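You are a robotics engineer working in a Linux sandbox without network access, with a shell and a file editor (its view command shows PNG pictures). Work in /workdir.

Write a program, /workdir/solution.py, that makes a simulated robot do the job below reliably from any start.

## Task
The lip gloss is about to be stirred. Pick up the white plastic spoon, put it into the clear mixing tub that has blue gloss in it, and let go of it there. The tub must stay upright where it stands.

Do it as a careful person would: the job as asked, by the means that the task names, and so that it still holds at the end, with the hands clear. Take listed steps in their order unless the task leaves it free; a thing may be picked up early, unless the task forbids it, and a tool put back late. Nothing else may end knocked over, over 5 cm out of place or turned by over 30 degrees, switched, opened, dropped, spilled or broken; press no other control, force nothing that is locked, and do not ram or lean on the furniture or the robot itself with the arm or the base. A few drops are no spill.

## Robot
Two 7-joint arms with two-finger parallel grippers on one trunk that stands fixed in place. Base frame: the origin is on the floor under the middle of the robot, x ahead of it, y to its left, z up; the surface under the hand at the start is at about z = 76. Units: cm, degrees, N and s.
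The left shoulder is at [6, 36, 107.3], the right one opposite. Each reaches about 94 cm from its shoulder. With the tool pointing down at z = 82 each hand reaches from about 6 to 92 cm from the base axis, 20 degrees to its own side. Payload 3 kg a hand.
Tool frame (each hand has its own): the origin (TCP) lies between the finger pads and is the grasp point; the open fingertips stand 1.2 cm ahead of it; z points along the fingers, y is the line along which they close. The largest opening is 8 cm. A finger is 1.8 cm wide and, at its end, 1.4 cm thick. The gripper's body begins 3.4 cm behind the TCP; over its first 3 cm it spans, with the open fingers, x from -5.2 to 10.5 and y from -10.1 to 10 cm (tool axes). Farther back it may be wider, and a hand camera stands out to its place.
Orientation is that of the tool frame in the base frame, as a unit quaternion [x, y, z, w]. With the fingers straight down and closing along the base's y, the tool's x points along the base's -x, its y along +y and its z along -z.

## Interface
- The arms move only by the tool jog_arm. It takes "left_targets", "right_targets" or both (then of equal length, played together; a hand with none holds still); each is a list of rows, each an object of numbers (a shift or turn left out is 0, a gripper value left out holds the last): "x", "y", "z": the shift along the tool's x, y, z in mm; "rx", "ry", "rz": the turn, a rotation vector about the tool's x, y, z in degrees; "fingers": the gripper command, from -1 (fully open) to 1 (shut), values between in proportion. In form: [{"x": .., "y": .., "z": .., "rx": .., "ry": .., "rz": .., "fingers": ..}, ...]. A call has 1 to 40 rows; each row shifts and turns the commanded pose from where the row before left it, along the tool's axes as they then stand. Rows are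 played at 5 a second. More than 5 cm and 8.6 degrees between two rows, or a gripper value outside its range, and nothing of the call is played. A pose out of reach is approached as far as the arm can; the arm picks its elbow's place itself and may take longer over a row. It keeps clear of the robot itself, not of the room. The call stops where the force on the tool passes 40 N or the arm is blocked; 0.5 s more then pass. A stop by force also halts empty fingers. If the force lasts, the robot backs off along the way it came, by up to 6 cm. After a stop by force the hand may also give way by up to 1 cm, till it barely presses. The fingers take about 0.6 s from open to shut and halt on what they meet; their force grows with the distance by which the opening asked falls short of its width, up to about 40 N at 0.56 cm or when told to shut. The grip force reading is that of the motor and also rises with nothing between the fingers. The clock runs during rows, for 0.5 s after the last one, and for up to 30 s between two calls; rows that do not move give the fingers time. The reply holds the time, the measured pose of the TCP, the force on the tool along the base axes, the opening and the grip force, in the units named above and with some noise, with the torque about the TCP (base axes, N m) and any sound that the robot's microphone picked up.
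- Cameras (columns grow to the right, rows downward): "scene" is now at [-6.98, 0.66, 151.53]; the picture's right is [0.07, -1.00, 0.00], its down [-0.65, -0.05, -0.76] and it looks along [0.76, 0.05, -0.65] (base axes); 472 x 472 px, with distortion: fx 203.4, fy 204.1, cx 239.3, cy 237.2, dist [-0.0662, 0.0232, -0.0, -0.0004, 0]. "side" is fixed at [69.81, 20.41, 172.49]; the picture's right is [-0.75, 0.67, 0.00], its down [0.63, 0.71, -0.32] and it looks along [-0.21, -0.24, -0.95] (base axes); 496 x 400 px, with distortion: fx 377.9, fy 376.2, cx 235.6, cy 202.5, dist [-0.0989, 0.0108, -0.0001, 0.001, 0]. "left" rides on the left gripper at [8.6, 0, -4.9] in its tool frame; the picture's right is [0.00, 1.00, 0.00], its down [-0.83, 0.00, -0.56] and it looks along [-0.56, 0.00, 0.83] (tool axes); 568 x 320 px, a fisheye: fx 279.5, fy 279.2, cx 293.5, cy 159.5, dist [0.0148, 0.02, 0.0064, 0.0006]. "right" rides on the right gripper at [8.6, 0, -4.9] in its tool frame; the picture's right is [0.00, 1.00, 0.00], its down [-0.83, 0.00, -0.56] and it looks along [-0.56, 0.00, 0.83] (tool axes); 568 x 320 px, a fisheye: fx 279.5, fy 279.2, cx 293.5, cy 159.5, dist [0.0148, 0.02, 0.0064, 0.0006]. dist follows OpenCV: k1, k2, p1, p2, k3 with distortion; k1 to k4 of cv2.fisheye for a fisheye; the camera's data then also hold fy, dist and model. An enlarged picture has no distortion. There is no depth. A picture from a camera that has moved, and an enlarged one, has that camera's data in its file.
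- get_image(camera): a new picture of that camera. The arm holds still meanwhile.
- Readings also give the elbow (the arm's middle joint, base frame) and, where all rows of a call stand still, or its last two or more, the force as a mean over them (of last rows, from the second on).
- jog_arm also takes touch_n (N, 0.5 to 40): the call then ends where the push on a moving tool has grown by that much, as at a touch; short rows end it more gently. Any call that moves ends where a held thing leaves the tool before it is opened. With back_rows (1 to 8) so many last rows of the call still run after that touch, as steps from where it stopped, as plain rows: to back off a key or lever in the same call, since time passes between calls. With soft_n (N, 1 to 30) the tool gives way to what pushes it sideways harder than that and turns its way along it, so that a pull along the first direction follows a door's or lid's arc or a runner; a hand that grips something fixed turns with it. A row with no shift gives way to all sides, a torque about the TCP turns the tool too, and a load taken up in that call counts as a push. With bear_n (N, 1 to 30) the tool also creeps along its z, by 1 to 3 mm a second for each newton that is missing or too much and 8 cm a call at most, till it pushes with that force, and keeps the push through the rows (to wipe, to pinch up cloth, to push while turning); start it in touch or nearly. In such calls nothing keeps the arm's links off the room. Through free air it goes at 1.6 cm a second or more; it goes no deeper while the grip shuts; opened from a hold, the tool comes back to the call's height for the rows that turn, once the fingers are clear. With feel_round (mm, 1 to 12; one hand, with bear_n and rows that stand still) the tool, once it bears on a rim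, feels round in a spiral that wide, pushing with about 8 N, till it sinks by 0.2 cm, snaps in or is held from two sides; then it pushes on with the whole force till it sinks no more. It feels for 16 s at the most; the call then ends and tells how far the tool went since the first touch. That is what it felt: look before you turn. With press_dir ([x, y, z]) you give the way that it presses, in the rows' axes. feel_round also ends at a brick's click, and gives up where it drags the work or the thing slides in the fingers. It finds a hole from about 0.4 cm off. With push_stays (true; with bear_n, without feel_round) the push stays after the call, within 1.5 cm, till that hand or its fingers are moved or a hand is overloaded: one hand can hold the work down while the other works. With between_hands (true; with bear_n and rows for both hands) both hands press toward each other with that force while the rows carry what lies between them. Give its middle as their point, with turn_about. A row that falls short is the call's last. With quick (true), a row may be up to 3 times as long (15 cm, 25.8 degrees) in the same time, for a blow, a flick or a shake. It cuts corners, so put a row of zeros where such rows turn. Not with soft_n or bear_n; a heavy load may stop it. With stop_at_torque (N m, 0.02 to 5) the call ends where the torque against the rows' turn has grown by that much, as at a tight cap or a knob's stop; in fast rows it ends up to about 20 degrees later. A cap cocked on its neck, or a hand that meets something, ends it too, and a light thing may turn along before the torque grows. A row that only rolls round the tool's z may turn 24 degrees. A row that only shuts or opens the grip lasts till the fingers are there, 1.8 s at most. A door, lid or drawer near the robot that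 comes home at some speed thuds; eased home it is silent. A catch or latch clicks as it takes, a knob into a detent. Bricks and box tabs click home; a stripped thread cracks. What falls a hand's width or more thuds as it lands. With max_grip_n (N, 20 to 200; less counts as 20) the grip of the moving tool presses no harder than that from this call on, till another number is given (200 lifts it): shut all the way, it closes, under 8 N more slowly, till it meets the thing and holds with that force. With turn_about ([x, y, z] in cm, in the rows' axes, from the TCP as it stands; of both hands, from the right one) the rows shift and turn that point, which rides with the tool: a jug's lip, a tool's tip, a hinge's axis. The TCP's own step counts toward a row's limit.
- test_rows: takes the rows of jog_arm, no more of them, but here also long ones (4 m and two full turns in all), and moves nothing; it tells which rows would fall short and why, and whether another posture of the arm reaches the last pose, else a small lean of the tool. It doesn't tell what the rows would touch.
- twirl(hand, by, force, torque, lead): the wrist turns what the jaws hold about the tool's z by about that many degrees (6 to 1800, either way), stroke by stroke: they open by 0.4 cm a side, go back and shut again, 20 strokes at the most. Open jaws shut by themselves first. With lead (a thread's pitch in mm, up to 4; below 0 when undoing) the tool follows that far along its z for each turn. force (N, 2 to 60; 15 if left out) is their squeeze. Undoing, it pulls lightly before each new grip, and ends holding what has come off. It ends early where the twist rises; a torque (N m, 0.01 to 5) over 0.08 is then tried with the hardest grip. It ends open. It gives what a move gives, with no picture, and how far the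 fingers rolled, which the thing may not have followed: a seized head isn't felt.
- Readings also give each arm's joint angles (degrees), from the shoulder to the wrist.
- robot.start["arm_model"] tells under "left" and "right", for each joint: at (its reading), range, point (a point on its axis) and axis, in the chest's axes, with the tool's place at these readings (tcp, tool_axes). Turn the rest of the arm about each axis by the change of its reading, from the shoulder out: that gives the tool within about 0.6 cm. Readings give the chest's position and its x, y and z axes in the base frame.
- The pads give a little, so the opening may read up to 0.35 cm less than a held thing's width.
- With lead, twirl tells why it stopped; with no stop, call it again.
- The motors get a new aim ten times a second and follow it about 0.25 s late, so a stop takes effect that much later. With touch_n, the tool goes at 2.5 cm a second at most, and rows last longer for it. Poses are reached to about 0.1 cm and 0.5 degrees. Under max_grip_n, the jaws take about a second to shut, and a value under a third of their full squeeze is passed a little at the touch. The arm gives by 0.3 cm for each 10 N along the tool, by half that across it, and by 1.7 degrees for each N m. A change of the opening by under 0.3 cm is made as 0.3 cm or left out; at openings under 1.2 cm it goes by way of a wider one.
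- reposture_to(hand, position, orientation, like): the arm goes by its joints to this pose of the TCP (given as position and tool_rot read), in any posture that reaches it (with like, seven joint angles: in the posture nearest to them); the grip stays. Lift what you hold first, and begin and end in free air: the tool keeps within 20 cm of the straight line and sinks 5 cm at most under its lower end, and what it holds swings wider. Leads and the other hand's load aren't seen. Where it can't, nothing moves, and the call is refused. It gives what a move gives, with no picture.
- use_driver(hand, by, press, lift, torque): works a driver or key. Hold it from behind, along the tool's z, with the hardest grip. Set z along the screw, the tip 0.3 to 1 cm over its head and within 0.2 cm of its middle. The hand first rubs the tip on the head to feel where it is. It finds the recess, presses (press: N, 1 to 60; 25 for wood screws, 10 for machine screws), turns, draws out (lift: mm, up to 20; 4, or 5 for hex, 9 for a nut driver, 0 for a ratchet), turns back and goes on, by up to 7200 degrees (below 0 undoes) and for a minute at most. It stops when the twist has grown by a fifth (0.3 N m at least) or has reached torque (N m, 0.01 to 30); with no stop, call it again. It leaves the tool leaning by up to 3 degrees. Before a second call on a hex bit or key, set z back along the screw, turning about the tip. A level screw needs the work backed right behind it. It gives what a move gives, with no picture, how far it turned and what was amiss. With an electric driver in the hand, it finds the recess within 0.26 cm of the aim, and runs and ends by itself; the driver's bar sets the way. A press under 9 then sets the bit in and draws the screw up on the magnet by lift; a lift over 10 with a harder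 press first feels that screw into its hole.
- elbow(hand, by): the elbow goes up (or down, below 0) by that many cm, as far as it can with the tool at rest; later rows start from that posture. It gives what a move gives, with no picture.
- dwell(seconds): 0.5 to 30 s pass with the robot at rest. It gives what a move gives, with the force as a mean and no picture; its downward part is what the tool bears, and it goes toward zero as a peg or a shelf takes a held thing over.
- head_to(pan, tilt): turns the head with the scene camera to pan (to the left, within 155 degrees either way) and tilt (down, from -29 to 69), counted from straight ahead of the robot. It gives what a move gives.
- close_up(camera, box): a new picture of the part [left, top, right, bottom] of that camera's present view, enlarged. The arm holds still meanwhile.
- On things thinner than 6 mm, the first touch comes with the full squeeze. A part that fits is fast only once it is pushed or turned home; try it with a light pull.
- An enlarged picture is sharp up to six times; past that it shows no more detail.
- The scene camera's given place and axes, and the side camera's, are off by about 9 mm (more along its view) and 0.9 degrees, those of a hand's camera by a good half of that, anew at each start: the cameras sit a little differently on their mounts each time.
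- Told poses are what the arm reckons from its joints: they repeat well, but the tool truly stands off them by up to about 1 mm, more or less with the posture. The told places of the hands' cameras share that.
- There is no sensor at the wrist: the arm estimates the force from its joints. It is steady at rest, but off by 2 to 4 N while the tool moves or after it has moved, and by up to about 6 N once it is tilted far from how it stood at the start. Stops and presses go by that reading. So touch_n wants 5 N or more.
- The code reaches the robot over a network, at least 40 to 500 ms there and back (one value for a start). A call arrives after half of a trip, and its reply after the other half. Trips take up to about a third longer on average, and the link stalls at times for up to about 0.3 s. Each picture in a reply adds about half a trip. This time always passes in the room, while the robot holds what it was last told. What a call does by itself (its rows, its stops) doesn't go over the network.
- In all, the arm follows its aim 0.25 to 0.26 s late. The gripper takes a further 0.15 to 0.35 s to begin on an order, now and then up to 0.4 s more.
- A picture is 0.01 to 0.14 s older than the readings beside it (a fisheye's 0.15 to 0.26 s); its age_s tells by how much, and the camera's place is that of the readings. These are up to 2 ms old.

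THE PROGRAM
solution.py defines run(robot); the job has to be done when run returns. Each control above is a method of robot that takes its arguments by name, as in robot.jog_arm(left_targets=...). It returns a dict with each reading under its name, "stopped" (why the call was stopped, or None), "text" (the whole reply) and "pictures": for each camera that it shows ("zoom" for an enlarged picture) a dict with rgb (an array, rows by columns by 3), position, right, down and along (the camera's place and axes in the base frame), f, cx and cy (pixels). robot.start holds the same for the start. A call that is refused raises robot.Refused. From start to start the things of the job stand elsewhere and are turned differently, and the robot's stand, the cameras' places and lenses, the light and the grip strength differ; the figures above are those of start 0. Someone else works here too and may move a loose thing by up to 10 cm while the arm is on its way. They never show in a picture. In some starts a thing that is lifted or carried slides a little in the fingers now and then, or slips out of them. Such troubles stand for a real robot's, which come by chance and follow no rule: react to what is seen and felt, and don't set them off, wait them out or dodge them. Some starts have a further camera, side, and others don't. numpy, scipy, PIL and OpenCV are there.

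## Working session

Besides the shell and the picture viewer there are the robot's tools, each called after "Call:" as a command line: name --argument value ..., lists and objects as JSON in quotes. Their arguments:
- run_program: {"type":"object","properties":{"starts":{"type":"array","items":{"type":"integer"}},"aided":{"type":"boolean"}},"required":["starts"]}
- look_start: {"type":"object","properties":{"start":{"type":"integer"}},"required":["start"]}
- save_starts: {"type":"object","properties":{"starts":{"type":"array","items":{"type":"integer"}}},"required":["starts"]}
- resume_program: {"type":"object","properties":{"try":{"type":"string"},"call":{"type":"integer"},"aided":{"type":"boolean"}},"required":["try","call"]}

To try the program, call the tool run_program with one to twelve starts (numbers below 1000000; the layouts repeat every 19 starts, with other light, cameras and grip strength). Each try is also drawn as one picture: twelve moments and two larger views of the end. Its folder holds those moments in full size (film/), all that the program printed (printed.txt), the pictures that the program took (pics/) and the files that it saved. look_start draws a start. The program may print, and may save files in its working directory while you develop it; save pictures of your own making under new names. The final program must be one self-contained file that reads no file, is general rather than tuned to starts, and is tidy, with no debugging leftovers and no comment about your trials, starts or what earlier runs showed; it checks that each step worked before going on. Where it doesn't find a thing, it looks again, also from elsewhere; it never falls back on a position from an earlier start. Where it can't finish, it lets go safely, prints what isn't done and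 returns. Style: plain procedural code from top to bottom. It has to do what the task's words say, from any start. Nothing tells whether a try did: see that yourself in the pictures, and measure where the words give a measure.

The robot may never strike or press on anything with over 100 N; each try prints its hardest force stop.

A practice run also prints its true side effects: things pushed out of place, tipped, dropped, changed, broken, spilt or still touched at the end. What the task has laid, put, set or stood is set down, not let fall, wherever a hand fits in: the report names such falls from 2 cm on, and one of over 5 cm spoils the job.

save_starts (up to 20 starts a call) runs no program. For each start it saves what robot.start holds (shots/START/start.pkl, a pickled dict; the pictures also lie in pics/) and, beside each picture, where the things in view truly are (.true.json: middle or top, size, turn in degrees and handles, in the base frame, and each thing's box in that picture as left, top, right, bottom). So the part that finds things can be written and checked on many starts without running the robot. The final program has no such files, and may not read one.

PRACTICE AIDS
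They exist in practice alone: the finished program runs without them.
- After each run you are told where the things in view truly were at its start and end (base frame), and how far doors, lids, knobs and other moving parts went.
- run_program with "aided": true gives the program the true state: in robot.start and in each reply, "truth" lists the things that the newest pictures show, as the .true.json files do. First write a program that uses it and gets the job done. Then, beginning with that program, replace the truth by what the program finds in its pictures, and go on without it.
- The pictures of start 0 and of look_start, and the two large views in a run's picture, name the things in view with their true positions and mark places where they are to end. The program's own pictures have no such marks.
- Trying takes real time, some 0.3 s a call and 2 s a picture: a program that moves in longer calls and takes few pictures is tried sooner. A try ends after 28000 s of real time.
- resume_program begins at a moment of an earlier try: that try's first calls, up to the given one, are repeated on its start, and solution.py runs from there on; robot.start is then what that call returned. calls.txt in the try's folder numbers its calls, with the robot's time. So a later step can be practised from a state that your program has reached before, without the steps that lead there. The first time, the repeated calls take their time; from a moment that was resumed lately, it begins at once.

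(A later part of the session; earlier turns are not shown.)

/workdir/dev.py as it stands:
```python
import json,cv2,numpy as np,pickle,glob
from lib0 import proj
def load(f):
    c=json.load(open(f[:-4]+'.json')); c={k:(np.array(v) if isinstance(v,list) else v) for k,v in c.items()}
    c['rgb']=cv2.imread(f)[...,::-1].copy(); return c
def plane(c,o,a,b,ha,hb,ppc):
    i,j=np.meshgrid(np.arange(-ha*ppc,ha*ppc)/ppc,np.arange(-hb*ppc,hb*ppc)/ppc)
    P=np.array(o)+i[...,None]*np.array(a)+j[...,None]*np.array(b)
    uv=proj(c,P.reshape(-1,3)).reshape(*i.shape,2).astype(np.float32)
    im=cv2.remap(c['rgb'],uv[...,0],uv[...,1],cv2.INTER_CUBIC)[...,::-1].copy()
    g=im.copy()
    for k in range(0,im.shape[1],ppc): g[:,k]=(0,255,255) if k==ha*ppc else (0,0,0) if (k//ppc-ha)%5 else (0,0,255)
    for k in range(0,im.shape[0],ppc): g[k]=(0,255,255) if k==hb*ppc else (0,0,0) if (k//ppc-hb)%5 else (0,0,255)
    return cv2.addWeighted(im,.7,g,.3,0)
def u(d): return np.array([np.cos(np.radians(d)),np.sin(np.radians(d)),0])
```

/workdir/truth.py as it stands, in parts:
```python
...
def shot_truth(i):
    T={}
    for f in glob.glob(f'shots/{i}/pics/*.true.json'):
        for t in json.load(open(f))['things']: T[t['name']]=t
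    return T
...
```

Create /workdir/full.py:
```python
"""Put the white plastic spoon into the clear tub that holds the blue gloss.

Lengths are in cm and angles in degrees. A hand's pose is (position, yaw, tilt): yaw is the heading of the side
of the hand that faces away from its camera, and tilt lowers that side. A spoon's pose is (bowl, yaw, pitch):
bowl is the point under its bowl, yaw is the heading from handle to bowl, and pitch raises the handle.
"""
import itertools

import cv2
import numpy as np
from scipy import ndimage
from scipy.spatial.transform import Rotation

UP = np.array([0.0, 0.0, 1.0])
TABLE = 76.0
WORK_AREA = np.array([60.0, 0.0, TABLE])
TRAVEL_LEVEL = TABLE + 15.0
ATTEMPTS = 10

SIDES = {"left": 1, "right": -1}
SHOULDERS = {hand: np.array([6.0, 36.0 * side, 107.3]) for hand, side in SIDES.items()}
PARK = np.array([38.0, 42.0, 112.0])
PARK_JOINTS = [0, -43, 0, 150, 0, 73, 0]
WRIST_SWING = 165.0
FINGERTIP = 1.2
OPEN = 3.2
# The hand's outermost points, in the tool frame: fingers, body, the box on its back and the camera.
HAND_POINTS = np.array(
    [[x, y, z] for x in (-0.9, 0.9) for y, z in [(-5, -2), (-3.1, 1.2), (3.1, 1.2), (5, -2)]]
    + [[x, y, z] for x in (-2.5, 2.5) for y in np.linspace(-10, 10, 9) for z in (-3.4, -6)]
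    + [[x, y, z] for x in (-5.2, 7, 11) for y in (-2.5, 0, 2.5) for z in (-4.5, -6, -8.5)])

GLOSS_LEVEL = TABLE + 1.4
GLOSS_HALF_SIZES = np.array([4.35, 4.7])
RIM_LEVEL = TABLE + 7.4
RIM_RADIUS = 7.8
TIP_FROM_MIDDLE = 3.3

# The spoon's outline: distance from the bowl's tip, half width, height over what it lies on.
SPOON = np.array([
    [0.0, 0.05, 0.7], [0.2, 0.35, 0.7], [0.7, 0.72, 0.7], [1.2, 0.97, 0.7], [1.9, 1.16, 0.7], [2.9, 1.22, 0.7],
    [3.4, 1.17, 0.7], [3.9, 0.95, 0.67], [4.5, 0.6, 0.65], [5.2, 0.45, 0.68], [6.3, 0.41, 0.85], [7.3, 0.43, 0.8],
    [8.3, 0.45, 0.7], [9.3, 0.46, 0.6], [10.3, 0.48, 0.5], [11.0, 0.49, 0.44], [11.7, 0.5, 0.37], [12.4, 0.51, 0.3],
    [13.0, 0.52, 0.25], [13.5, 0.52, 0.2], [13.95, 0.38, 0.17], [14.15, 0.2, 0.15], [14.2, 0.05, 0.15]])
WHOLE_SPOON = np.split(np.arange(len(SPOON)), [3, 7, 10, 15, 20])
ABOVE_GLOSS = WHOLE_SPOON[2:]
BEHIND_FINGERS = WHOLE_SPOON[4:]
SPOON_TINT = np.array([0.0, 0.05, 0.18])
BOWL_AT = 2.4
GRIP_AT = 9.0

readings = {}
hand_yaws = {}
camera_shifts = {}


# ---------------------------------------------------------------- geometry

def heading(degrees):
    angle = np.radians(degrees)
    return np.stack([np.cos(angle), np.sin(angle), 0 * angle], -1)


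def bearing(start, end):
    return np.degrees(np.arctan2(end[1] - start[1], end[0] - start[0]))


def apart(first, second):
    """The distance as seen from above."""
    return np.linalg.norm((first - second)[..., :2], axis=-1)


def unwrap(angle, near):
    return near + (angle - near + 180) % 360 - 180


def tool_rotation(yaw, tilt):
    return Rotation.from_euler("ZY", [yaw, 180 + tilt], degrees=True)


def spoon_axes(yaws, pitches):
    """Columns: toward the bowl, to the left, out of the hollow side."""
    return Rotation.from_euler("ZY", np.stack(np.broadcast_arrays(yaws, pitches), -1), degrees=True).as_matrix()


def spoon_point(spoon, from_tip, height=0.0):
    bowl, yaw, pitch = spoon
    return bowl + spoon_axes(yaw, pitch) @ [BOWL_AT - from_tip, 0, height]


def level_grid(centre, half, step):
    ticks = np.arange(-half, half + step / 2, step)
    x, y = np.meshgrid(ticks, ticks, indexing="ij")
    return centre + np.stack([x, y, 0 * x], -1)


def search(score, spreads, count=500):
    """The offsets that score best and their score, found by narrowing a cloud of trials."""
    random = np.random.default_rng(0)
    best, spread = np.zeros(len(spreads)), np.diag(np.square(spreads))
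    for _ in range(9):
        trials = random.multivariate_normal(best, spread, count, check_valid="ignore")
        leaders = trials[np.argsort(-score(trials))[:30]]
        best, spread = leaders.mean(0), 2 * np.cov(leaders.T)
    return best, score(best[None])[0]


# ---------------------------------------------------------------- pictures

def project(pic, points):
    axes = np.array([pic["right"], pic["down"], pic["along"]])
    x, y, z = np.moveaxis((points - pic["position"]) @ axes.T, -1, 0)
    k = pic.get("dist")
    if pic.get("model") == "fisheye":
        radius = np.hypot(x, y) + 1e-9
        angle = np.arctan2(radius, z)
        scale = angle * np.polyval([k[3], k[2], k[1], k[0], 1], angle ** 2) / radius
    else:
        z = np.maximum(z, 1e-3)
        scale = (1 if k is None else np.polyval([k[4], k[1], k[0], 1], (x * x + y * y) / z ** 2)) / z
    return pic["f"] * x * scale + pic["cx"], pic.get("fy", pic["f"]) * y * scale + pic["cy"]


def sample(pic, image, points):
    """The image's values where the points show; NaN outside the picture."""
    column, row = project(pic, points)
    return ndimage.map_coordinates(image, [row, column], order=1, cval=np.nan, output=np.float32)


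def log_colours(pic):
    return np.log(cv2.GaussianBlur(pic["rgb"].astype(np.float32), (0, 0), 0.8) + 6)


def whiteness(pic):
    colours = log_colours(pic) - SPOON_TINT
    return colours.min(2) - 0.7 * colours.max(2)


def blueness(pic):
    """High on the gloss; NaN where the picture's own hand and the spoon in it are in the way."""
    red, green, blue = np.moveaxis(log_colours(pic), -1, 0)
    image = blue - np.maximum(red, green) - np.abs(red - green)
    if "hidden" in pic:
        cv2.fillPoly(image, [np.stack(project(pic, pic["hidden"]), -1).astype(np.int32)], float("nan"))
    return image


def camera_shift(pic, position, axes, opening):
    """How far a hand's camera sits off its told place (tool axes), from where the pads show, and the fit's score."""
    grey = log_colours(pic).mean(2)
    back = [[0.9, opening / 2 + 0.9, z] for z in np.linspace(-0.2, 0.85, 6)]
    tip = [[0.9, opening / 2 + y, 1.0] for y in np.linspace(0.2, 0.75, 4)]
    outward = 0.07 * np.array([[0, 1, 0]] * len(back) + [[0, 0, 1]] * len(tip))
    both_fingers = np.array([[[1, 1, 1]], [[1, -1, 1]]])

    def score(shifts):
        outside, inside = [sample(pic, grey, position + (points * both_fingers - shifts[:, None, None]) @ axes.T)
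                           for points in (np.array(back + tip) + outward, np.array(back + tip) - outward)]
        return np.tanh(np.nan_to_num(outside - inside) / 0.8).mean((1, 2))

    return search(score, [0.55, 0.45, 0.65], 5000)


def spoon_match(pic, white, bowls, yaws, pitches, margin, parts):
    """Near 1 for a pose at which each of those parts of the outline is whiter just inside than just outside."""
    slope = np.gradient(SPOON[:, :2], axis=0)
    outward = np.stack([-slope[:, 1], slope[:, 0], 0 * slope[:, 0]], 1) / np.linalg.norm(slope, axis=1)[:, None]
    to_base = spoon_axes(yaws, pitches).transpose(0, 2, 1)[:, None]
    both_sides = np.array([[[-1, 1, 1]], [[-1, -1, 1]]])
    inside, outside = [sample(pic, white, bowls[..., None, None, :] + ((points - [BOWL_AT, 0, 0]) * both_sides) @ to_base)
                       for points in (SPOON - margin * outward, SPOON + margin * outward)]
    edges = np.tanh(np.nan_to_num(inside - outside) / 0.25)
    scores = np.array([(edges.min(1) + edges.mean(1))[:, part].mean(1) / 2 for part in parts])
    return (scores.min(0) + scores.mean(0)) / 2


def fit_spoon(pic, white, spoon, margin, parts, rise):
    """Refine a spoon's pose, letting its height change by about rise. One that looks level is kept level."""
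    bowl, yaw, pitch = spoon
    sight = pic["position"] - bowl
    ways = np.array([heading(yaw), heading(yaw + 90), sight / sight[2]])

    def score(offsets):
        return spoon_match(pic, white, bowl + offsets[:, :3] @ ways, yaw + offsets[:, 3], pitch + offsets[:, 4], margin, parts)

    best, value = search(score, [0.6, 0.3, rise, 2.5, 5 if pitch else 0])
    return (bowl + best[:3] @ ways, yaw + best[3], pitch + best[4] if pitch + best[4] > 12 else 0.0), value


def find_spoon(pic, centre, half, parts=WHOLE_SPOON):
    """The likeliest white spoon, lying or leaning, with its bowl in the square about centre, and its score."""
    white, step = whiteness(pic), 0.4
    grid = level_grid(centre + 0.9 * UP, half, step)
    top = np.nan_to_num(sample(pic, white, grid) - np.median(white))
    xx, yy, xy = [ndimage.gaussian_filter(top, 1.1 / step, order=order) for order in [(2, 0), (0, 2), (1, 1)]]
    blobs = -(xx + yy) / 2 - np.hypot((xx - yy) / 2, xy)
    peaks = blobs == ndimage.maximum_filter(blobs, 7)
    yaws, pitches, slides = np.array(list(itertools.product(np.arange(0.0, 360, 3), [0, 22, 32, 42], [-0.5, 0.5]))).T
    guesses = []
    for peak in grid[peaks][np.argsort(-blobs[peaks])[:60]]:
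        bowls = peak - 0.7 * UP + slides[:, None] * heading(yaws)
        scores = spoon_match(pic, white, bowls, yaws, pitches, 0.42, parts)
        for leaning in (False, True):
            index = np.argmax(scores * ((pitches > 0) == leaning))
            guesses.append(((bowls[index], yaws[index], pitches[index]), scores[index]))
    guesses.sort(key=lambda guess: -guess[1])
    near = np.linalg.norm(pic["position"] - centre) / pic["f"] < 0.135 and pic.get("model") == "fisheye"
    margin, rise = (0.17, 0.5) if near else (0.3, 0.0)
    fits = [fit_spoon(pic, white, spoon, margin, parts, rise) for spoon, _ in guesses[:6]]
    return max(fits, key=lambda fit: fit[1] - 0.04 * (fit[0][2] > 0))


def fit_gloss(pic, guess, spread, margin):
    """Refine the middle of the gloss by the edge of its rounded square; also gives the fit's score."""
    blue, angles = blueness(pic), np.arange(0.0, 360, 6)
    radii = (np.abs(heading(angles)[:, :2] / GLOSS_HALF_SIZES) ** 3).sum(1) ** (-1 / 3)

    def score(offsets):
        middles, rays = guess + offsets * [1, 1, 0], heading(angles + offsets[:, 2:])
        inside, outside = [sample(pic, blue, middles[:, None] + (radii + shift)[:, None] * rays) for shift in (-margin, margin)]
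        return np.tanh(np.nan_to_num(inside - outside) / 0.3).mean(1)

    best, value = search(score, [spread, spread, 30])
    return guess + best * [1, 1, 0], value


def find_gloss(pic, centre, half):
    """The middle of the blue gloss in the square about centre, or None; also how strongly it shows."""
    step = 0.5
    grid = level_grid(np.array([*centre[:2], GLOSS_LEVEL]), half, step)
    top = np.clip(np.nan_to_num(sample(pic, blueness(pic), grid)), 0, 0.7)
    patches = ndimage.gaussian_filter(top, 2.5 / step) - ndimage.gaussian_filter(top, 6 / step)
    rough, _ = fit_gloss(pic, grid.reshape(-1, 3)[patches.argmax()], 2.0, 0.9)
    middle, value = fit_gloss(pic, rough, 0.4, 0.4)
    return (middle, patches.max() * value) if patches.max() > 0.11 and value > 0.35 else (None, 0.0)


def bare_spot(pic, spoon, tub, hands):
    """A place well within the hands' reach that looks, all round, like the surface under the spoon."""
    grid = level_grid(WORK_AREA, 60, 1.0)
    colours = np.stack([sample(pic, channel, grid) for channel in np.moveaxis(log_colours(pic), -1, 0)], -1)
    middle = spoon_point(spoon, 7.0)
    change = np.nan_to_num(colours - np.nanmedian(colours[apart(grid, middle) < 6], axis=0), nan=9.0)
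    unlike = ndimage.gaussian_filter(np.ptp(change, axis=2) + 0.5 * np.abs(change.mean(2)), 1.0)
    cost = ndimage.maximum_filter(unlike, footprint=apart(level_grid(np.zeros(3), 10, 1.0), 0) <= 10)
    cost += 0.002 * apart(grid, middle) + 0.1 * np.maximum(26 - apart(grid, tub), 0)
    for hand in hands:
        cost += 0.1 * np.maximum(np.abs(apart(grid, SHOULDERS[hand]) - 54) - 15, 0)
    return grid.reshape(-1, 3)[cost.argmin()]


def held_spoon(pic, position, axes):
    """The held spoon's tip (tool frame) and droop, from how its handle shows; None if it doesn't sit as it should."""
    white = whiteness(pic)
    yaw, tilt = np.degrees([np.arctan2(-axes[0, 1], axes[1, 1]), np.arctan2(axes[2, 0], -axes[2, 2])])

    def poses(offsets):
        slides, shifts, droops = offsets.T
        grips = position + np.stack([slides, shifts, 0 * slides + FINGERTIP], 1) @ axes.T
        return grips + (GRIP_AT - BOWL_AT) * spoon_axes(yaw, tilt + droops)[:, :, 0], yaw, tilt + droops

    best, value = search(lambda offsets: spoon_match(pic, white, *poses(offsets), 0.06, BEHIND_FINGERS), [1, 0.07, 12], 3000)
    bowls, _, pitches = poses(best[None])
    print("   held", np.round(best, 2), round(value, 2))  # DEV
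    if value < 0.35 or not -1.5 < best[0] < 1.5 or not -12 < best[2] < 25:
        return None
    return (spoon_point((bowls[0], yaw, pitches[0]), 0, SPOON[0, 2]) - position) @ axes, best[2]


# ---------------------------------------------------------------- the arms

def hand_frame(hand):
    return np.array(readings[hand + "_position"]), Rotation.from_quat(readings[hand + "_tool_rot"]).as_matrix()


def hand_pose(hand):
    """Position, yaw (counted on through full turns) and tilt."""
    position, axes = hand_frame(hand)
    hand_yaws[hand] = unwrap(np.degrees(np.arctan2(-axes[0, 1], axes[1, 1])), hand_yaws.get(hand, 0.0))
    return position, hand_yaws[hand], np.degrees(np.arctan2(axes[2, 0], -axes[2, 2]))


def wrist_yaw(hand, position, yaw):
    """The yaw within the wrist's swing at that position that comes nearest to the wanted one."""
    middle = bearing(SHOULDERS[hand], position) - 45 * SIDES[hand]
    return np.clip(unwrap(yaw, middle), middle - WRIST_SWING, middle + WRIST_SWING)


def rows_along(hand, way, step, turn):
    position, yaw, tilt = hand_pose(hand)
    rotation, rows = Rotation.from_quat(readings[hand + "_tool_rot"]), []
    for goal, goal_yaw, goal_tilt in way:
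        count = int(max(np.linalg.norm(goal - position) / step, np.hypot(goal_yaw - yaw, goal_tilt - tilt) / turn)) + 1
        for share in np.arange(1, count + 1) / count:
            following = tool_rotation(yaw + share * (goal_yaw - yaw), tilt + share * (goal_tilt - tilt))
            shift = rotation.inv().apply(goal - position) * 10 / count
            twist = (rotation.inv() * following).as_rotvec(degrees=True)
            rows.append(dict(zip(["x", "y", "z", "rx", "ry", "rz"], map(float, [*shift, *twist]))))
            rotation = following
        position, yaw, tilt = goal, goal_yaw, goal_tilt
    return rows


def in_reach(robot, hand, way):
    return "fall short" not in robot.test_rows(**{hand + "_targets": rows_along(hand, way, 15, 30)})["text"]


def move(robot, hand, way, step=4.0, **limits):
    """Go through the poses; tells whether the hand got to the last one without a stop."""
    rows = rows_along(hand, way, step, 7.5) + [{}]
    for first in range(0, len(rows), 20):
        readings.update(robot.jog_arm(**{hand + "_targets": rows[first:first + 20]}, **limits))
        position, yaw, tilt = hand_pose(hand)
        if readings["stopped"]:
            break
    goal, goal_yaw, goal_tilt = way[-1]
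    log(hand, way[-1])  # DEV
    return not readings["stopped"] and np.linalg.norm(goal - position) < 0.6 and np.hypot(goal_yaw - yaw, goal_tilt - tilt) < 4


def set_fingers(robot, hand, opening):
    readings.update(robot.jog_arm(**{hand + "_targets": [{"fingers": 1 - opening / 4}, {}, {}]}))
    log(hand)  # DEV


def holding(hand):
    return 0.3 < readings[hand + "_opening"] < 1.5


def look(robot, hand):
    """A picture from the hand's camera, with the camera's place put right by the best view of the fingers so far."""
    pic = dict(robot.get_image(camera=hand)["pictures"][hand])
    position, axes = hand_frame(hand)
    if not holding(hand):
        fit = camera_shift(pic, position, axes, readings[hand + "_opening"])
        camera_shifts[hand] = max(camera_shifts[hand], fit, key=lambda fit: fit[1])
        print("   shift", np.round(fit[0], 2), round(fit[1], 2))  # DEV
    else:
        half = [[6.5, 0.8, 1.0], [0.9, 0.8, 1.3], [0.9, 2.2, 1.3], [0.9, 2.4, -0.2], [0.9, 5, -3]]
        pic["hidden"] = position + np.vstack([half, np.flipud(half) * [1, -1, 1]]) @ axes.T
    pic["position"] = pic["position"] + axes @ camera_shifts[hand][0]
    return pic


def rise(robot, hand, level):
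    position, yaw, tilt = hand_pose(hand)
    return position[2] > level - 0.5 or move(robot, hand, [(np.array([*position[:2], level]), yaw, tilt)], step=2.5)


def park(robot, hand):
    """Take the empty hand up and aside, out of the head camera's view, and bring the arm into its usual posture."""
    goal = PARK * [1, SIDES[hand], 1]
    if np.linalg.norm(hand_pose(hand)[0] - goal) < 1:
        return
    rise(robot, hand, TRAVEL_LEVEL + 4)
    move(robot, hand, [(goal, 0.0, 0.0)])
    if np.abs(np.subtract(readings[hand + "_joint angles"], PARK_JOINTS)).max() > 25:
        try:
            readings.update(robot.reposture_to(hand=hand, position=goal.tolist(), orientation=[0, 1, 0, 0], like=PARK_JOINTS))
            hand_yaws[hand] = 0.0
            log(hand)  # DEV
        except robot.Refused as refusal:
            print("The arm keeps its posture:", refusal)
    set_fingers(robot, hand, OPEN)


# ---------------------------------------------------------------- the steps

def table_views(robot):
    """Sets of pictures of the table: from the head, then from the side camera, then from the hands."""
    for pan in (0, 30, -30):
        readings.update(robot.head_to(pan=pan, tilt=48))
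        pics = [robot.get_image(camera="scene")["pictures"]["scene"]]
        size = np.array(pics[0]["rgb"].shape[1::-1])
        for turn in (-27, 0, 27):
            middle, half = np.array(project(pics[0], 60 * heading(pan + turn) + TABLE * UP)), 0.36 * pics[0]["f"]
            box = np.clip([middle - half, middle + half], 0, size).astype(int).ravel().tolist()
            pics.append(robot.close_up(camera="scene", box=box)["pictures"]["zoom"])
        yield pics
    if "side" in robot.start["pictures"]:
        yield [robot.get_image(camera="side")["pictures"]["side"]]
    for hand, side in SIDES.items():
        pics = []
        for x, y in [(45, 30), (45, 0), (62, 0), (62, 30)]:
            move(robot, hand, [(np.array([x, y * side, TABLE + 30]), 0.0, 0.0)])
            pics.append(look(robot, hand))
        park(robot, hand)
        yield pics


def survey(robot):
    """The tub's middle, the spoon's pose (each None if it shows nowhere) and an overview of the table."""
    tub = spoon = overview = None
    for pics in table_views(robot):
        overview = overview or pics[0]
        if tub is None:
            tub, _ = max((find_gloss(pic, WORK_AREA, 60) for pic in pics), key=lambda found: found[1])
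        if spoon is None:
            found, score = max((find_spoon(pic, WORK_AREA - [8, 0, 0], 48) for pic in pics), key=lambda found: found[1])
            spoon = found if score > 0.55 else None
            print("   survey", show(found), round(score, 2), "tub", tub)  # DEV
        if tub is not None and spoon is not None:
            break
    return tub, spoon, overview


def grasp_pose(hand, spoon, grasp):
    """The hand's pose for a grasp: (distance from the spoon's tip, camera on the bowl's side, lean of the hand)."""
    from_tip, flipped, lean = grasp
    _, yaw, pitch = spoon
    position = spoon_point(spoon, from_tip, FINGERTIP + 0.9 * np.sin(np.radians(abs(lean))))
    return position, wrist_yaw(hand, position, yaw + 180 * flipped), lean + (-pitch if flipped else pitch)


def backed(pose, distance):
    """The pose drawn back along the fingers."""
    position, yaw, tilt = pose
    return position - tool_rotation(yaw, tilt).apply([0, 0, distance]), yaw, tilt


def choose_grasp(robot, hand, spoon, tub, spare_reach):
    """The plainest grasp that the hand reaches while it stays off the tub and the table, or None."""
    for lean, from_tip, flipped in itertools.product((0, -20, 20), (GRIP_AT, 6.5, 12.5), (False, True)):
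        position, yaw, tilt = grasp_pose(hand, spoon, (from_tip, flipped, lean))
        points = position + tool_rotation(yaw, tilt).apply(HAND_POINTS)
        low = points[points[:, 2] < RIM_LEVEL + 0.7]
        if (apart(low, tub) < RIM_RADIUS + 0.7).any() or points[8:, 2].min() < spoon[0][2] + 1:
            continue
        farther = (position + spare_reach * heading(bearing(SHOULDERS[hand], position)), yaw, tilt)
        if apart(position, SHOULDERS[hand]) < 86 and in_reach(robot, hand, [backed(farther, 14), farther]):
            return from_tip, flipped, lean
    return None


def pick_up(robot, hand, spoon, tub, grasp):
    """Close in on the spoon by the hand's camera and grip it. Gives the grasp and the spoon's pose, or None."""
    for height, ahead in [(20, 5), (10, 1.5), (10, 1.5), (10, 1.5)]:
        middle, yaw = spoon_point(spoon, 7.0), grasp_pose(hand, spoon, grasp)[1]
        move(robot, hand, [(middle + height * UP - ahead * heading(yaw), yaw, 0.0)])
        if readings["stopped"]:
            return None
        pic = look(robot, hand)
        seen, score = find_spoon(pic, np.array([*middle[:2], TABLE]), 8 + height)
        print("   hover", show(seen), round(score, 2))  # DEV
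        if score < 0.5:
            return None
        gloss, _ = find_gloss(pic, tub, 15)
        tub = tub if gloss is None else gloss
        settled = apart(spoon_point(seen, 7.0), middle) < 2 and abs(unwrap(seen[1] - spoon[1], 0)) < 10
        spoon, before, grasp = seen, grasp, choose_grasp(robot, hand, seen, tub, 0)
        if grasp is None:
            return None
        if height < 20 and settled and grasp == before:
            break
    else:
        return None

    pose = grasp_pose(hand, spoon, grasp)
    if not move(robot, hand, [backed(pose, 8), backed(pose, 1.4)], step=2.5):
        return None
    if not move(robot, hand, [backed(pose, -0.6)], step=0.11, touch_n=6):
        position = hand_pose(hand)[0]
        if not readings["stopped"] or np.linalg.norm(position - pose[0]) > 0.9:
            return None
        move(robot, hand, [backed((position, *pose[1:]), 0.1)])
    set_fingers(robot, hand, 0)
    if not holding(hand):
        set_fingers(robot, hand, OPEN)
        return None
    return grasp, spoon


def carry(robot, hand, tub, way):
    """Lift the spoon clear and take it through the poses; tells whether it is still in the hand and nothing was met."""
    position, yaw, tilt = hand_pose(hand)
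    clear = max(position[2], TRAVEL_LEVEL) if apart(position, tub) < 25 else max(position[2], TABLE + 4.5)
    move(robot, hand, [(np.array([*position[:2], clear]), yaw, tilt)] + way, step=3)
    return holding(hand) and not readings["stopped"]


def lay_down(robot, hand, tub, spots, yaw, tilt):
    """Lay the spoon on the first of the spots at which the fingers feel a surface, and let go."""
    for spot in spots:
        turned = wrist_yaw(hand, spot, yaw)
        carry(robot, hand, tub, [(np.array([*spot[:2], max(hand_pose(hand)[0][2], TABLE + 8)]), turned, tilt)])
        if not holding(hand):
            break
        if move(robot, hand, [(np.array([*spot[:2], TABLE + 3.5]), turned, tilt)], step=1, touch_n=8):
            move(robot, hand, [(np.array([*spot[:2], TABLE + 0.5]), turned, tilt)], step=0.17, touch_n=6)
        if readings["stopped"]:
            position, turned, _ = hand_pose(hand)
            move(robot, hand, [(position + 0.2 * UP, turned, tilt)])
            break
    set_fingers(robot, hand, OPEN)


def tub_view(hand, tub):
    """The pose from which the hand's camera looks down into the tub, with a held spoon's bowl toward the shoulder."""
    yaw = bearing(SHOULDERS[hand], tub) - 180 * SIDES[hand]
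    return np.array([*tub[:2], TRAVEL_LEVEL + 2]) + 3.5 * heading(yaw), yaw, 30.0


def release_pose(robot, hand, tub, held):
    """The hand's pose with the spoon's bowl in the gloss and its handle just over the far rim; None if out of reach."""
    tip, droop = held
    yaw = tub_view(hand, tub)[1]
    for pitch in (39, 45, 51, 57):
        tilt = min(pitch - droop, 53)
        position = tub + TIP_FROM_MIDDLE * heading(yaw) - 0.1 * UP - tool_rotation(yaw, tilt).apply(tip)
        if in_reach(robot, hand, [(position + 8.5 * UP - heading(yaw), yaw, tilt), (position - heading(yaw), yaw, tilt)]):
            return position, yaw, tilt
    return None


def gloss_still_at(pic, tub):
    middle, score = fit_gloss(pic, tub, 1.0, 0.3)
    print("   still", np.round(middle - tub, 2), round(score, 2))  # DEV
    return apart(middle, tub) < 0.9 and score > 0.12


def put_in(robot, hand, tub):
    """Take the held spoon to the tub, lower it in and let go. Gives the tub's middle as last seen."""
    position, yaw, _ = tub_view(hand, tub)
    if not carry(robot, hand, tub, [(position + 20 * heading(yaw) - 2 * UP, yaw, 0.0), tub_view(hand, tub)]):
        return tub
    for attempt in range(5):
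        if attempt and not carry(robot, hand, tub, [tub_view(hand, tub)]):
            break
        pic = look(robot, hand)
        gloss, _ = find_gloss(pic, tub, 22)
        print("   gloss", gloss, _)  # DEV
        if gloss is None:
            break
        centred, tub = apart(gloss, tub) < 4.5, gloss
        if not centred:
            continue
        held = held_spoon(pic, *hand_frame(hand))
        pose = held and release_pose(robot, hand, tub, held)
        if not pose:
            break
        if not move(robot, hand, [(pose[0] + 8.5 * UP, *pose[1:])], step=2):
            continue
        pic = look(robot, hand)
        held = held_spoon(pic, *hand_frame(hand))
        pose = held and release_pose(robot, hand, tub, held)
        if not pose or not gloss_still_at(pic, tub):
            continue
        move(robot, hand, [(pose[0] + 8 * UP, *pose[1:]), pose], step=0.5, touch_n=7)
        arrived = holding(hand) and np.linalg.norm(hand_pose(hand)[0] - pose[0]) < 1.2
        if arrived and gloss_still_at(look(robot, hand), tub):
            set_fingers(robot, hand, 2.6)
            break
    return tub


def spoon_in_tub(robot, hand, tub):
    """Look into the tub with the empty hand: the spoon's bowl has to stand in the gloss, its handle leaning up."""
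    rise(robot, hand, TRAVEL_LEVEL)
    if readings[hand + "_opening"] < 2:
        set_fingers(robot, hand, OPEN)
    for lift in (0, 5):
        position, yaw, tilt = tub_view(hand, tub)
        move(robot, hand, [(position + lift * UP, yaw, tilt)])
        pic = look(robot, hand)
        gloss, _ = find_gloss(pic, tub, 22)
        if gloss is not None:
            tub = gloss
            spoon, score = find_spoon(pic, tub - 0.5 * UP, 6, ABOVE_GLOSS)
            print("   in tub", gloss, show(spoon), round(score, 2))  # DEV
            if score > 0.5 and apart(spoon[0], tub) < 4.5 and spoon[0][2] < GLOSS_LEVEL + 1.5:
                return True
    return False


def run(robot):
    readings.update(robot.start)
    hand_yaws.clear()
    camera_shifts.update({hand: (np.zeros(3), 0.5) for hand in SIDES})
    trouble = "the spoon could not be brought there"

    for _ in range(ATTEMPTS):
        for hand in SIDES:
            park(robot, hand)
        tub, spoon, overview = survey(robot)
        if tub is None:
            trouble = "the tub with the blue gloss was not found"
            break
        hands = sorted(SIDES, key=lambda hand: apart(SHOULDERS[hand], tub))
        placer = hands[0]
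        if spoon is None or apart(spoon[0], tub) < 5:
            trouble = None if spoon_in_tub(robot, placer, tub) else "the white spoon was not found"
            break

        # The hand nearer to the tub takes the spoon if it can; otherwise the other one brings it within its reach.
        picked = None
        for hand in hands:
            grasp = choose_grasp(robot, hand, spoon, tub, 3)
            if grasp is not None:
                picked = pick_up(robot, hand, spoon, tub, grasp)
                break
        if picked is None:
            continue
        (from_tip, flipped, lean), lying = picked
        origin = hand_pose(hand)[0]

        if hand == placer and (from_tip, flipped, lean, lying[2]) == (GRIP_AT, False, 0, 0):
            tub = put_in(robot, hand, tub)
            if not holding(hand) and apart(hand_pose(hand)[0], tub) < 15 and spoon_in_tub(robot, hand, tub):
                trouble = None
                break
        if holding(hand):
            spot = bare_spot(overview, spoon, tub, {hand, placer})
            print("   spot", spot)  # DEV
            lay_down(robot, hand, tub, [spot, origin], 0.0, lean)

    for hand in SIDES:
        park(robot, hand)
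    print(f"Not done: the spoon is not in the tub; {trouble}." if trouble else "Done: the spoon stands in the gloss.")


def show(spoon):  # DEV
    return f"mid {np.round(spoon_point(spoon, 7.1), 2)} yaw {spoon[1]:.1f} pitch {spoon[2]:.0f}"  # DEV


def log(hand, goal=None):  # DEV
    p, yaw, tilt = hand_pose(hand)  # DEV
    T = {t["name"]: t for t in readings.get("truth", [])}  # DEV
    s = f"{readings['t']:.1f} {hand[0]} {np.round(p, 1)} y{yaw:.0f} t{tilt:.0f} o{readings[hand + '_opening']} q{np.round(readings[hand + '_joint angles']).astype(int).tolist()}"  # DEV
    if goal is not None: s += f" e{np.linalg.norm(goal[0] - p):.1f}/{np.hypot(goal[1] - yaw, goal[2] - tilt):.0f}"  # DEV
    if readings["stopped"]: s += " STOP " + readings["stopped"].split(";")[0][11:]  # DEV
    for n in ("plastic spoon", "mixing tub"):  # DEV
        if n in T: s += f" |{T[n]['centre']} {T[n]['yaw']:.0f} {T[n]['tilt']}"  # DEV
    with open("log.txt", "a") as f: f.write(s + "\n")  # DEV


def print(*a):  # DEV
    import builtins  # DEV
    with open("log.txt", "a") as f: builtins.print(*a, file=f)  # DEV
    if not str(a[0]).startswith(" "): builtins.print(*a)  # DEV
```

```text
New file created successfully at /workdir/full.py
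```

```bash
cd /workdir && cat > t7.py <<'E'
from dev import load; import full; from full import *; from truth import *; import time, builtins
print=builtins.print; full.print=lambda *a:print(*a,end=' ')
def tool(c):
    z=0.8264*c['along']-0.5631*c['down']; x=-0.5631*c['along']-0.8264*c['down']; y=c['right']
    return c['position']-8.6*x+4.9*z, np.array([x,y,z]).T
def err(sp,T):
    t=T['plastic spoon']; y=t['yaw']; d=spoon_point(sp,7.1)-[*t['centre'][:2],76]
    return f"{np.round(d@np.array([u(y),u(y+90),UP]).T,2)} {unwrap(sp[1]-y,0):.1f} p{sp[2]:.0f}"
half = [[6.5, 0.8, 1.0], [0.9, 0.8, 1.3], [0.9, 2.2, 1.3], [0.9, 2.4, -0.2], [0.9, 5, -3]]
for d in sorted(glob.glob('runs/00[45]*')):
    T=shot_truth(int(d.split('start')[1])); print(d); tub=np.array([*T['mixing tub']['centre'][:2],77.4])
    for f in sorted(glob.glob(d+'/pics/00[5-7]_*.png')):
        t0=time.time(); sp,s=find_spoon(load(f),WORK_AREA-[8,0,0],48); print('  ',f[-9:-4],err(sp,T),f'{s:.2f} {time.time()-t0:.1f}s',end=' |')
    print()
    h='right' if d.endswith('start5') else 'left'
    for f in sorted(glob.glob(d+f'/pics/*_{h}.png'))[1:4]:
        c=load(f); tcp,ax=tool(c); t0=time.time(); sh,sc=camera_shift(c,tcp,ax,3.16); c['position']=c['position']+ax@sh
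        sp,s=find_spoon(c,np.array([*tcp[:2],76]),25)
        print(f"   z{tcp[2]:.0f} shift {np.round(sh,2)} {sc:.2f} |",err(sp,T),f'{s:.2f} {time.time()-t0:.1f}s')
    if h=='right': continue
    F=sorted(glob.glob(d+f'/pics/*_left.png'))
    for k,f in enumerate(F[-6:]):
        c=load(f); tcp,ax=tool(c); c['position']=c['position']+ax@sh
        if k<4: c['hidden']=tcp+np.vstack([half,np.flipud(half)*[1,-1,1]])@ax.T
        if k in (0,5):
            g,s=find_gloss(c,tub,22); print('   gloss',np.round(g-tub,2),round(s,2),end='')
        if k in (0,1): held_spoon(c,tcp,ax)
        if k in (1,3): gloss_still_at(c,g)
        if k==5:
            sp,s=find_spoon(c,g-.5*UP,6,ABOVE_GLOSS); print(' in tub',np.round(sp[0]-g,1),np.round(sp[1:]),round(s,2),end='')
        if k in (1,3,5): print()
E
time python3 t7.py
```

```text
runs/004_start0
   scene [0.93 1.95 0.2 ] -4.5 p0 0.33 0.7s |   _zoom [39.18 11.5   3.35] -34.4 p42 0.53 0.6s |   _zoom [1.08 1.55 0.2 ] 0.1 p0 0.84 0.6s |
   z96 shift [-0.52  0.46  0.06] 0.85 | [-0.22 -0.2   0.05] -0.3 p0 0.89 0.9s
   z90 shift [-0.52  0.46  0.06] 0.84 | [-0.23 -0.1   0.13] -0.4 p0 0.91 0.8s
   z84 shift [-0.52  0.46  0.06] 0.83 | [ 0.06 -0.07 -0.15] -0.1 p0 0.91 0.8s
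   gloss [0.57 0.13 0.  ] 0.05   held [ -7.17   1.57 -64.43] 0.44    held [ -6.21  -0.25 -19.24] 0.17    still [0.55 0.34 0.  ] 0.07 
   still [ 2.33 -2.39  0.  ] 0.07 
   gloss [0.26 0.15 0.  ] 0.17 in tub [-6.  -4.7  1.7] [153.  23.] 0.27
runs/004_start5
   scene [-1.    0.92  0.2 ] 0.1 p0 0.37 0.6s |   _zoom [-27.65  30.38   3.18] 79.5 p39 0.50 0.6s |   _zoom [-0.84  0.76  0.2 ] 0.6 p0 0.84 0.6s |
   z96 shift [ 0.63 -0.02 -0.63] 0.88 | [-0.13  0.41  0.25] 1.1 p0 0.87 0.9s
   z90 shift [ 0.64 -0.02 -0.63] 0.87 | [ 0.28  0.26 -0.17] 1.4 p0 0.88 0.8s
   z84 shift [ 0.64 -0.02 -0.63] 0.87 | [ 0.4   0.11 -0.35] 1.6 p0 0.90 0.8s
runs/004_start6
   scene [ 1.38 -1.4   0.2 ] -0.1 p0 0.39 0.6s |   _zoom [ 1.42 -1.22  0.2 ] -0.6 p0 0.83 0.6s |   _zoom [-47.11 -11.96   3.14] -113.5 p39 0.53 0.6s |
   z96 shift [ 0.31  0.14 -0.04] 0.89 | [ 0.06  0.1  -0.27] -0.1 p0 0.81 0.9s
   z90 shift [ 0.31  0.14 -0.03] 0.90 | [-0.07  0.08 -0.03] 0.1 p0 0.84 0.9s
   z84 shift [ 0.31  0.14 -0.03] 0.89 | [ 0.29  0.03 -0.43] -0.2 p0 0.86 0.9s
   gloss [ 0.37 -0.09  0.  ] 0.06   held [  0.23   0.04 -19.85] 0.13    held [-4.33  0.15 -0.31] 0.21    still [0.18 0.11 0.  ] 0.13 
   still [ 1.68 -0.28  0.  ] 0.13 
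   gloss [ 0.01 -0.18  0.  ] 0.23 in tub [-4.5 -5.8  2.7] [168.  44.] 0.3
runs/005_start1
   scene [-0.64 -0.18  0.2 ] 0.6 p0 0.46 0.7s |   _zoom [-11.64  36.52   3.45] 54.5 p44 0.57 0.7s |   _zoom [-0.52 -0.41  0.2 ] 0.0 p0 0.89 0.7s |
   z96 shift [ 0.56  0.31 -0.16] 0.81 | [ 0.15 -0.16  0.02] 0.1 p0 0.87 0.9s
   z90 shift [ 0.53  0.31 -0.14] 0.80 | [ 0.27 -0.13 -0.2 ] 0.1 p0 0.90 0.9s
   z84 shift [ 0.53  0.31 -0.14] 0.80 | [ 0.38 -0.14 -0.32] -0.0 p0 0.90 0.9s
   gloss [0.25 0.16 0.  ] 0.05   held [ 0.6   0.34 -9.31] 0.13    held [ -7.39  -0.18 -31.76] 0.17    still [0.66 0.2  0.  ] 0.07 
   still [ 2.59 -1.93  0.  ] 0.13 
   gloss [-0.07 -0.01  0.  ] 0.24 in tub [-1.2 -7.9 -2.7] [47.  0.] 0.56
runs/005_start2
   scene [ 1.54 -1.01  0.2 ] 0.9 p0 0.54 0.7s |   _zoom [ 1.43 35.9   1.99] 70.8 p22 0.44 0.6s |   _zoom [ 1.74 -1.15  0.2 ] -0.6 p0 0.90 0.6s |
   z96 shift [-0.18 -0.38  0.56] 0.83 | [-0.11  0.03 -0.12] 0.0 p0 0.90 0.9s
   z90 shift [-0.16 -0.38  0.55] 0.83 | [-0.09  0.07 -0.12] -0.1 p0 0.92 0.8s
   z84 shift [-0.18 -0.38  0.56] 0.83 | [ 0.13  0.03 -0.32] 0.0 p0 0.92 0.8s
   gloss [ 0.21 -0.15  0.  ] 0.07   held [ 0.55 -0.    6.35] 0.68    held [0.41 0.03 3.94] 0.76    still [0.89 0.41 0.  ] 0.09 
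   still [ 1.8  -0.45  0.  ] 0.12 
   gloss [ 0.14 -0.15  0.  ] 0.15 in tub [ 0.9 -0.2  0.1] [168.  44.] 0.91
runs/005_start3
   scene [-1.49 -0.6   0.2 ] 2.1 p0 0.36 0.7s |   _zoom [-1.4  -0.76  0.2 ] 2.3 p0 0.82 0.6s |   _zoom [31.74 13.03  3.28] 55.7 p41 0.55 0.6s |
   z96 shift [ 0.64 -0.04 -0.72] 0.83 | [ 0.36 -0.04 -0.22] 0.5 p0 0.81 0.9s
   z90 shift [ 0.64 -0.04 -0.72] 0.83 | [ 0.07 -0.02  0.01] 0.4 p0 0.83 0.9s
   z84 shift [ 0.65 -0.03 -0.71] 0.85 | [ 0.19 -0.01 -0.18] 0.6 p0 0.83 0.9sTraceback (most recent call last):
  File "/workdir/t7.py", line 26, in <module>
    g,s=find_gloss(c,tub,22); print('   gloss',np.round(g-tub,2),round(s,2),end='')
                                                        ~^~~~
TypeError: unsupported operand type(s) for -: 'NoneType' and 'float'

real	0m32.598s
user	0m31.954s
sys	0m0.515s
```

```bash
cd /workdir && python3 - <<'E'
s=open('full.py').read()
s=s.replace('''    random = np.random.default_rng(0)
    best, spread''','''    random, bound = np.random.default_rng(0), 3 * np.array(spreads)
    best, spread''')
s=s.replace('''trials = random.multivariate_normal(best, spread, count, check_valid="ignore")''','''trials = random.multivariate_normal(best, spread, count, check_valid="ignore").clip(-bound, bound)''')
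s=s.replace('''half = [[6.5, 0.8, 1.0], [0.9, 0.8, 1.3], [0.9, 2.2, 1.3], [0.9, 2.4, -0.2], [0.9, 5, -3]]
        pic["hidden"] = position + np.vstack([half, np.flipud(half) * [1, -1, 1]]) @ axes.T''','''pic["hidden"] = position + np.vstack([HELD_OUTLINE, np.flipud(HELD_OUTLINE) * [1, -1, 1]]) @ axes.T''')
s=s.replace('''
GLOSS_LEVEL = TABLE''','''# One side of what a held spoon's handle and the fingers cover in the hand's own picture.
HELD_OUTLINE = np.array([[6.5, 0.65, 1.0], [1.3, 0.65, 1.0], [0.9, 0.6, 1.15], [0.9, 2, 1.15], [0.9, 2.1, -0.3], [0.9, 5, -3]])

GLOSS_LEVEL = TABLE''')
s=s.replace('''    top = np.clip(np.nan_to_num(sample(pic, blueness(pic), grid)), 0, 0.7)
    patches = ndimage.gaussian_filter(top, 2.5 / step) - ndimage.gaussian_filter(top, 6 / step)
''','''    top = np.clip(sample(pic, blueness(pic), grid), 0, 0.7)
    small, large = [ndimage.gaussian_filter(np.nan_to_num(top), size / step)
                    / ndimage.gaussian_filter(1.0 - np.isnan(top), size / step).clip(0.4) for size in (2.5, 6)]
    patches = small - large
''')
s=s.replace('''    middle, score = fit_gloss(pic, tub, 1.0, 0.3)
    print("   still", np.round(middle - tub, 2), round(score, 2))  # DEV
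    return apart(middle, tub) < 0.9 and score > 0.12
''','''    """Whether what shows past the fingers is blue where the gloss should be, and not beside it."""
    grid = level_grid(tub, 8, 0.25)
    blue = sample(pic, blueness(pic), grid)
    inner, outer = [blue[zone & ~np.isnan(blue)] > 0.35 for zone in (apart(grid, tub) < 4, apart(grid, tub) > 5.8)]
    print("   still", inner.size, inner.sum(), outer.size, outer.sum())  # DEV
    return inner.sum() >= 0.6 * inner.size and outer.sum() < 0.04 * outer.size
''')
s=s.replace('spoon = found if score > 0.55 else None','spoon = found if score > 0.62 else None')
open('full.py','w').write(s)
t=open('t7.py').read()
t=t.replace("half = [[6.5, 0.8, 1.0], [0.9, 0.8, 1.3], [0.9, 2.2, 1.3], [0.9, 2.4, -0.2], [0.9, 5, -3]]","half=HELD_OUTLINE")
t=t.replace("if k in (1,3): gloss_still_at(c,g)","if k in (1,3): print([int(gloss_still_at(c,g+d)) for d in np.array([[0,0,0],[2,0,0],[-2,0,0],[0,2,0]])],end='')")
t=t.replace("*_{h}.png'))[1:4]","*_{h}.png'))[2:3]")
open('t7.py','w').write(t)
E
python3 t7.py
```

```text
runs/004_start0
   scene [1.27 1.52 0.2 ] 0.3 p0 0.33 0.6s |   _zoom [39.17 11.51  3.35] -34.4 p42 0.53 0.6s |   _zoom [1.08 1.55 0.2 ] 0.1 p0 0.84 0.6s |
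   z90 shift [-0.52  0.46  0.06] 0.84 | [-0.23 -0.1   0.13] -0.4 p0 0.91 0.8s
   gloss [0.54 0.09 0.  ] 0.12   held [-3.    0.03 11.07] 0.14    held [-2.78  0.1  12.65] 0.16    still 41 41 1216 0    still 148 87 1384 0    still 0 0 1013 34    still 33 24 1086 22 [1, 0, 1, 1]
   still 0 0 1189 0    still 103 16 1332 0    still 0 0 966 16    still 25 2 1079 6 [1, 0, 1, 0]
   gloss [0.26 0.14 0.  ] 0.23 in tub [-5.7  0.1  1. ] [130.  19.] 0.27
runs/004_start5
   scene [-1.    0.92  0.2 ] 0.1 p0 0.37 0.6s |   _zoom [-27.65  30.38   3.18] 79.5 p39 0.50 0.6s |   _zoom [-0.84  0.76  0.2 ] 0.6 p0 0.84 0.6s |
   z90 shift [ 0.64 -0.02 -0.63] 0.87 | [0.   0.26 0.2 ] 1.3 p0 0.88 0.8s
runs/004_start6
   scene [ 1.38 -1.4   0.2 ] -0.1 p0 0.39 0.6s |   _zoom [ 1.42 -1.22  0.2 ] -0.6 p0 0.83 0.6s |   _zoom [-47.13 -11.84   3.03] -112.8 p37 0.52 0.6s |
   z90 shift [ 0.31  0.14 -0.03] 0.90 | [-0.07  0.08 -0.03] 0.1 p0 0.84 0.8s
   gloss [ 0.29 -0.09  0.  ] 0.18   held [  0.23   0.04 -19.86] 0.13    held [-2.440e+00 -1.000e-02  3.366e+01] 0.31    still 70 70 1290 0    still 190 129 1437 0    still 0 0 1110 43    still 80 54 1157 31 [1, 1, 1, 1]
   still 0 0 1216 0    still 118 32 1354 0    still 0 0 1023 35    still 51 14 1126 10 [1, 0, 1, 0]
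   gloss [ 0.  -0.2  0. ] 0.3 in tub [-5.6 -5.9  1.2] [163.  34.] 0.28
runs/005_start1
   scene [-0.64 -0.18  0.2 ] 0.6 p0 0.46 0.7s |   _zoom [-11.65  36.52   3.45] 54.5 p44 0.57 0.6s |   _zoom [-0.52 -0.41  0.2 ] 0.0 p0 0.89 0.6s |
   z90 shift [ 0.53  0.31 -0.14] 0.80 | [-0.04 -0.11  0.18] -0.1 p0 0.90 0.9s
   gloss [0.17 0.12 0.  ] 0.15   held [-2.5   0.07  6.13] -0.11    held [-3.    0.08  9.88] 0.15    still 61 61 1282 0    still 177 116 1435 0    still 0 0 1098 41    still 66 47 1140 28 [1, 1, 1, 1]
   still 0 0 1215 0    still 120 37 1359 0    still 0 0 1024 39    still 50 13 1123 23 [1, 0, 1, 0]
   gloss [-0.08  0.    0.  ] 0.24 in tub [-0.3 -6.7 -0.2] [47.  0.] 0.43
runs/005_start2
   scene [ 1.54 -1.01  0.2 ] 0.9 p0 0.54 0.7s |   _zoom [ 1.44 35.89  1.98] 70.9 p22 0.44 0.6s |   _zoom [ 1.63 -1.22  0.2 ] 0.5 p0 0.84 0.6s |
   z90 shift [-0.16 -0.38  0.55] 0.83 | [-0.19  0.07  0.02] -0.1 p0 0.92 0.9s
   gloss [ 0.24 -0.28  0.  ] 0.16   held [ 0.56 -0.01  6.45] 0.68    held [0.42 0.03 4.11] 0.75    still 78 78 1259 0    still 198 143 1382 0    still 1 1 1111 61    still 124 98 1070 15 [1, 1, 0, 1]
   still 1 1 1204 0    still 130 62 1341 0    still 0 0 1028 75    still 57 39 1071 11 [1, 0, 0, 1]
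   gloss [ 0.09 -0.17  0.  ] 0.2 in tub [ 0.9 -0.2  0.1] [168.  44.] 0.91
runs/005_start3
   scene [-1.43 -0.4   0.2 ] -0.3 p0 0.36 0.7s |   _zoom [-1.34 -0.57  0.2 ] -0.0 p0 0.82 0.6s |   _zoom [-0.93 -1.7   1.62] 13.2 p18 0.53 0.6s |
   z90 shift [ 0.64 -0.04 -0.72] 0.83 | [ 0.01 -0.02  0.1 ] 0.4 p0 0.83 0.8s
   gloss [ 0.09 -0.13  0.  ] 0.14   held [-0.01 -0.01  9.12] 1.0    held [-0.26 -0.01  5.62] 0.71    still 38 38 1259 0    still 152 89 1406 0    still 0 0 1057 42    still 39 31 1077 20 [1, 0, 1, 1]
   still 0 0 1185 0    still 98 20 1327 0    still 0 0 949 23    still 25 14 1065 6 [1, 0, 1, 0]
   gloss [-0.58  0.09  0.  ] 0.19 in tub [-0.2  0.1  0.2] [164.  37.] 0.87
runs/005_start4
   scene [-0.38  1.94  0.2 ] -0.1 p0 0.55 0.6s |   _zoom [-0.14  1.92  0.2 ] -0.3 p0 0.90 0.6s |   _zoom [10.93 48.11  3.22] 104.3 p40 0.54 0.6s |
   z90 shift [-0.17 -0.38  0.12] 0.68 | [-0.06 -0.03 -0.02] 0.3 p0 0.85 0.8s
   gloss [ 0.32 -0.12  0.  ] 0.14   held [ 0.37 -0.21 -4.81] 0.15    held [-3.   -0.04 10.13] 0.16    still 61 61 1218 0    still 184 110 1336 0    still 0 0 1064 40    still 107 68 1023 14 [1, 0, 1, 1]
   still 0 0 1188 0    still 124 36 1323 0    still 0 0 991 36    still 48 20 1056 7 [1, 0, 1, 0]
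   gloss [ 0.1  -0.04  0.  ] 0.24 in tub [-0.3 -6.8 -0.7] [48.  0.] 0.42
runs/005_start7
   scene [1.6  1.99 0.2 ] 1.3 p0 0.44 0.6s |   _zoom [ 14.57 -32.3    3.47] -106.5 p44 0.56 0.6s |   _zoom [1.64 2.16 0.2 ] 0.4 p0 0.87 0.6s |
   z90 shift [ 0.22 -0.1   0.68] 0.87 | [-0.18  0.09 -0.18] -0.4 p0 0.83 0.9s
   gloss [ 0.19 -0.14  0.  ] 0.16   held [-0.16 -0.01  1.35] 1.0    held [-0.3   0.02 -0.12] 0.81    still 108 108 1353 0    still 226 174 1456 0    still 15 15 1196 61    still 127 101 1124 29 [1, 1, 0, 1]
   still 2 2 1180 0    still 140 69 1316 0    still 0 0 1002 74    still 51 34 1031 16 [1, 0, 0, 1]
   gloss [ 0.05 -0.01  0.  ] 0.2 in tub [-0.2 -0.1 -0.6] [163.  37.] 0.89
runs/005_start8
   scene [-1.19  2.27  0.2 ] 0.7 p0 0.52 0.7s |   _zoom [-1.2   2.15  0.2 ] 0.4 p0 0.91 0.6s |   _zoom [36.63 27.38  3.03] 72.3 p37 0.52 0.6s |
   z90 shift [-0.33 -0.51  0.32] 0.88 | [-0.09 -0.14  0.08] 0.6 p0 0.89 0.8s
   gloss [ 0.1  -0.06  0.  ] 0.13   held [-0.11 -0.03  2.78] 0.65    held [ 0.41 -0.06  8.46] 0.57    still 50 50 1157 0    still 175 96 1261 0    still 0 0 1020 44    still 100 57 961 13 [1, 0, 0, 0]
   still 0 0 1167 0    still 117 44 1295 0    still 0 0 955 47    still 39 25 992 8 [1, 0, 0, 1]
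   gloss [-0.08 -0.04  0.  ] 0.17 in tub [-0.2  0.   0.2] [162.  37.] 0.89
```

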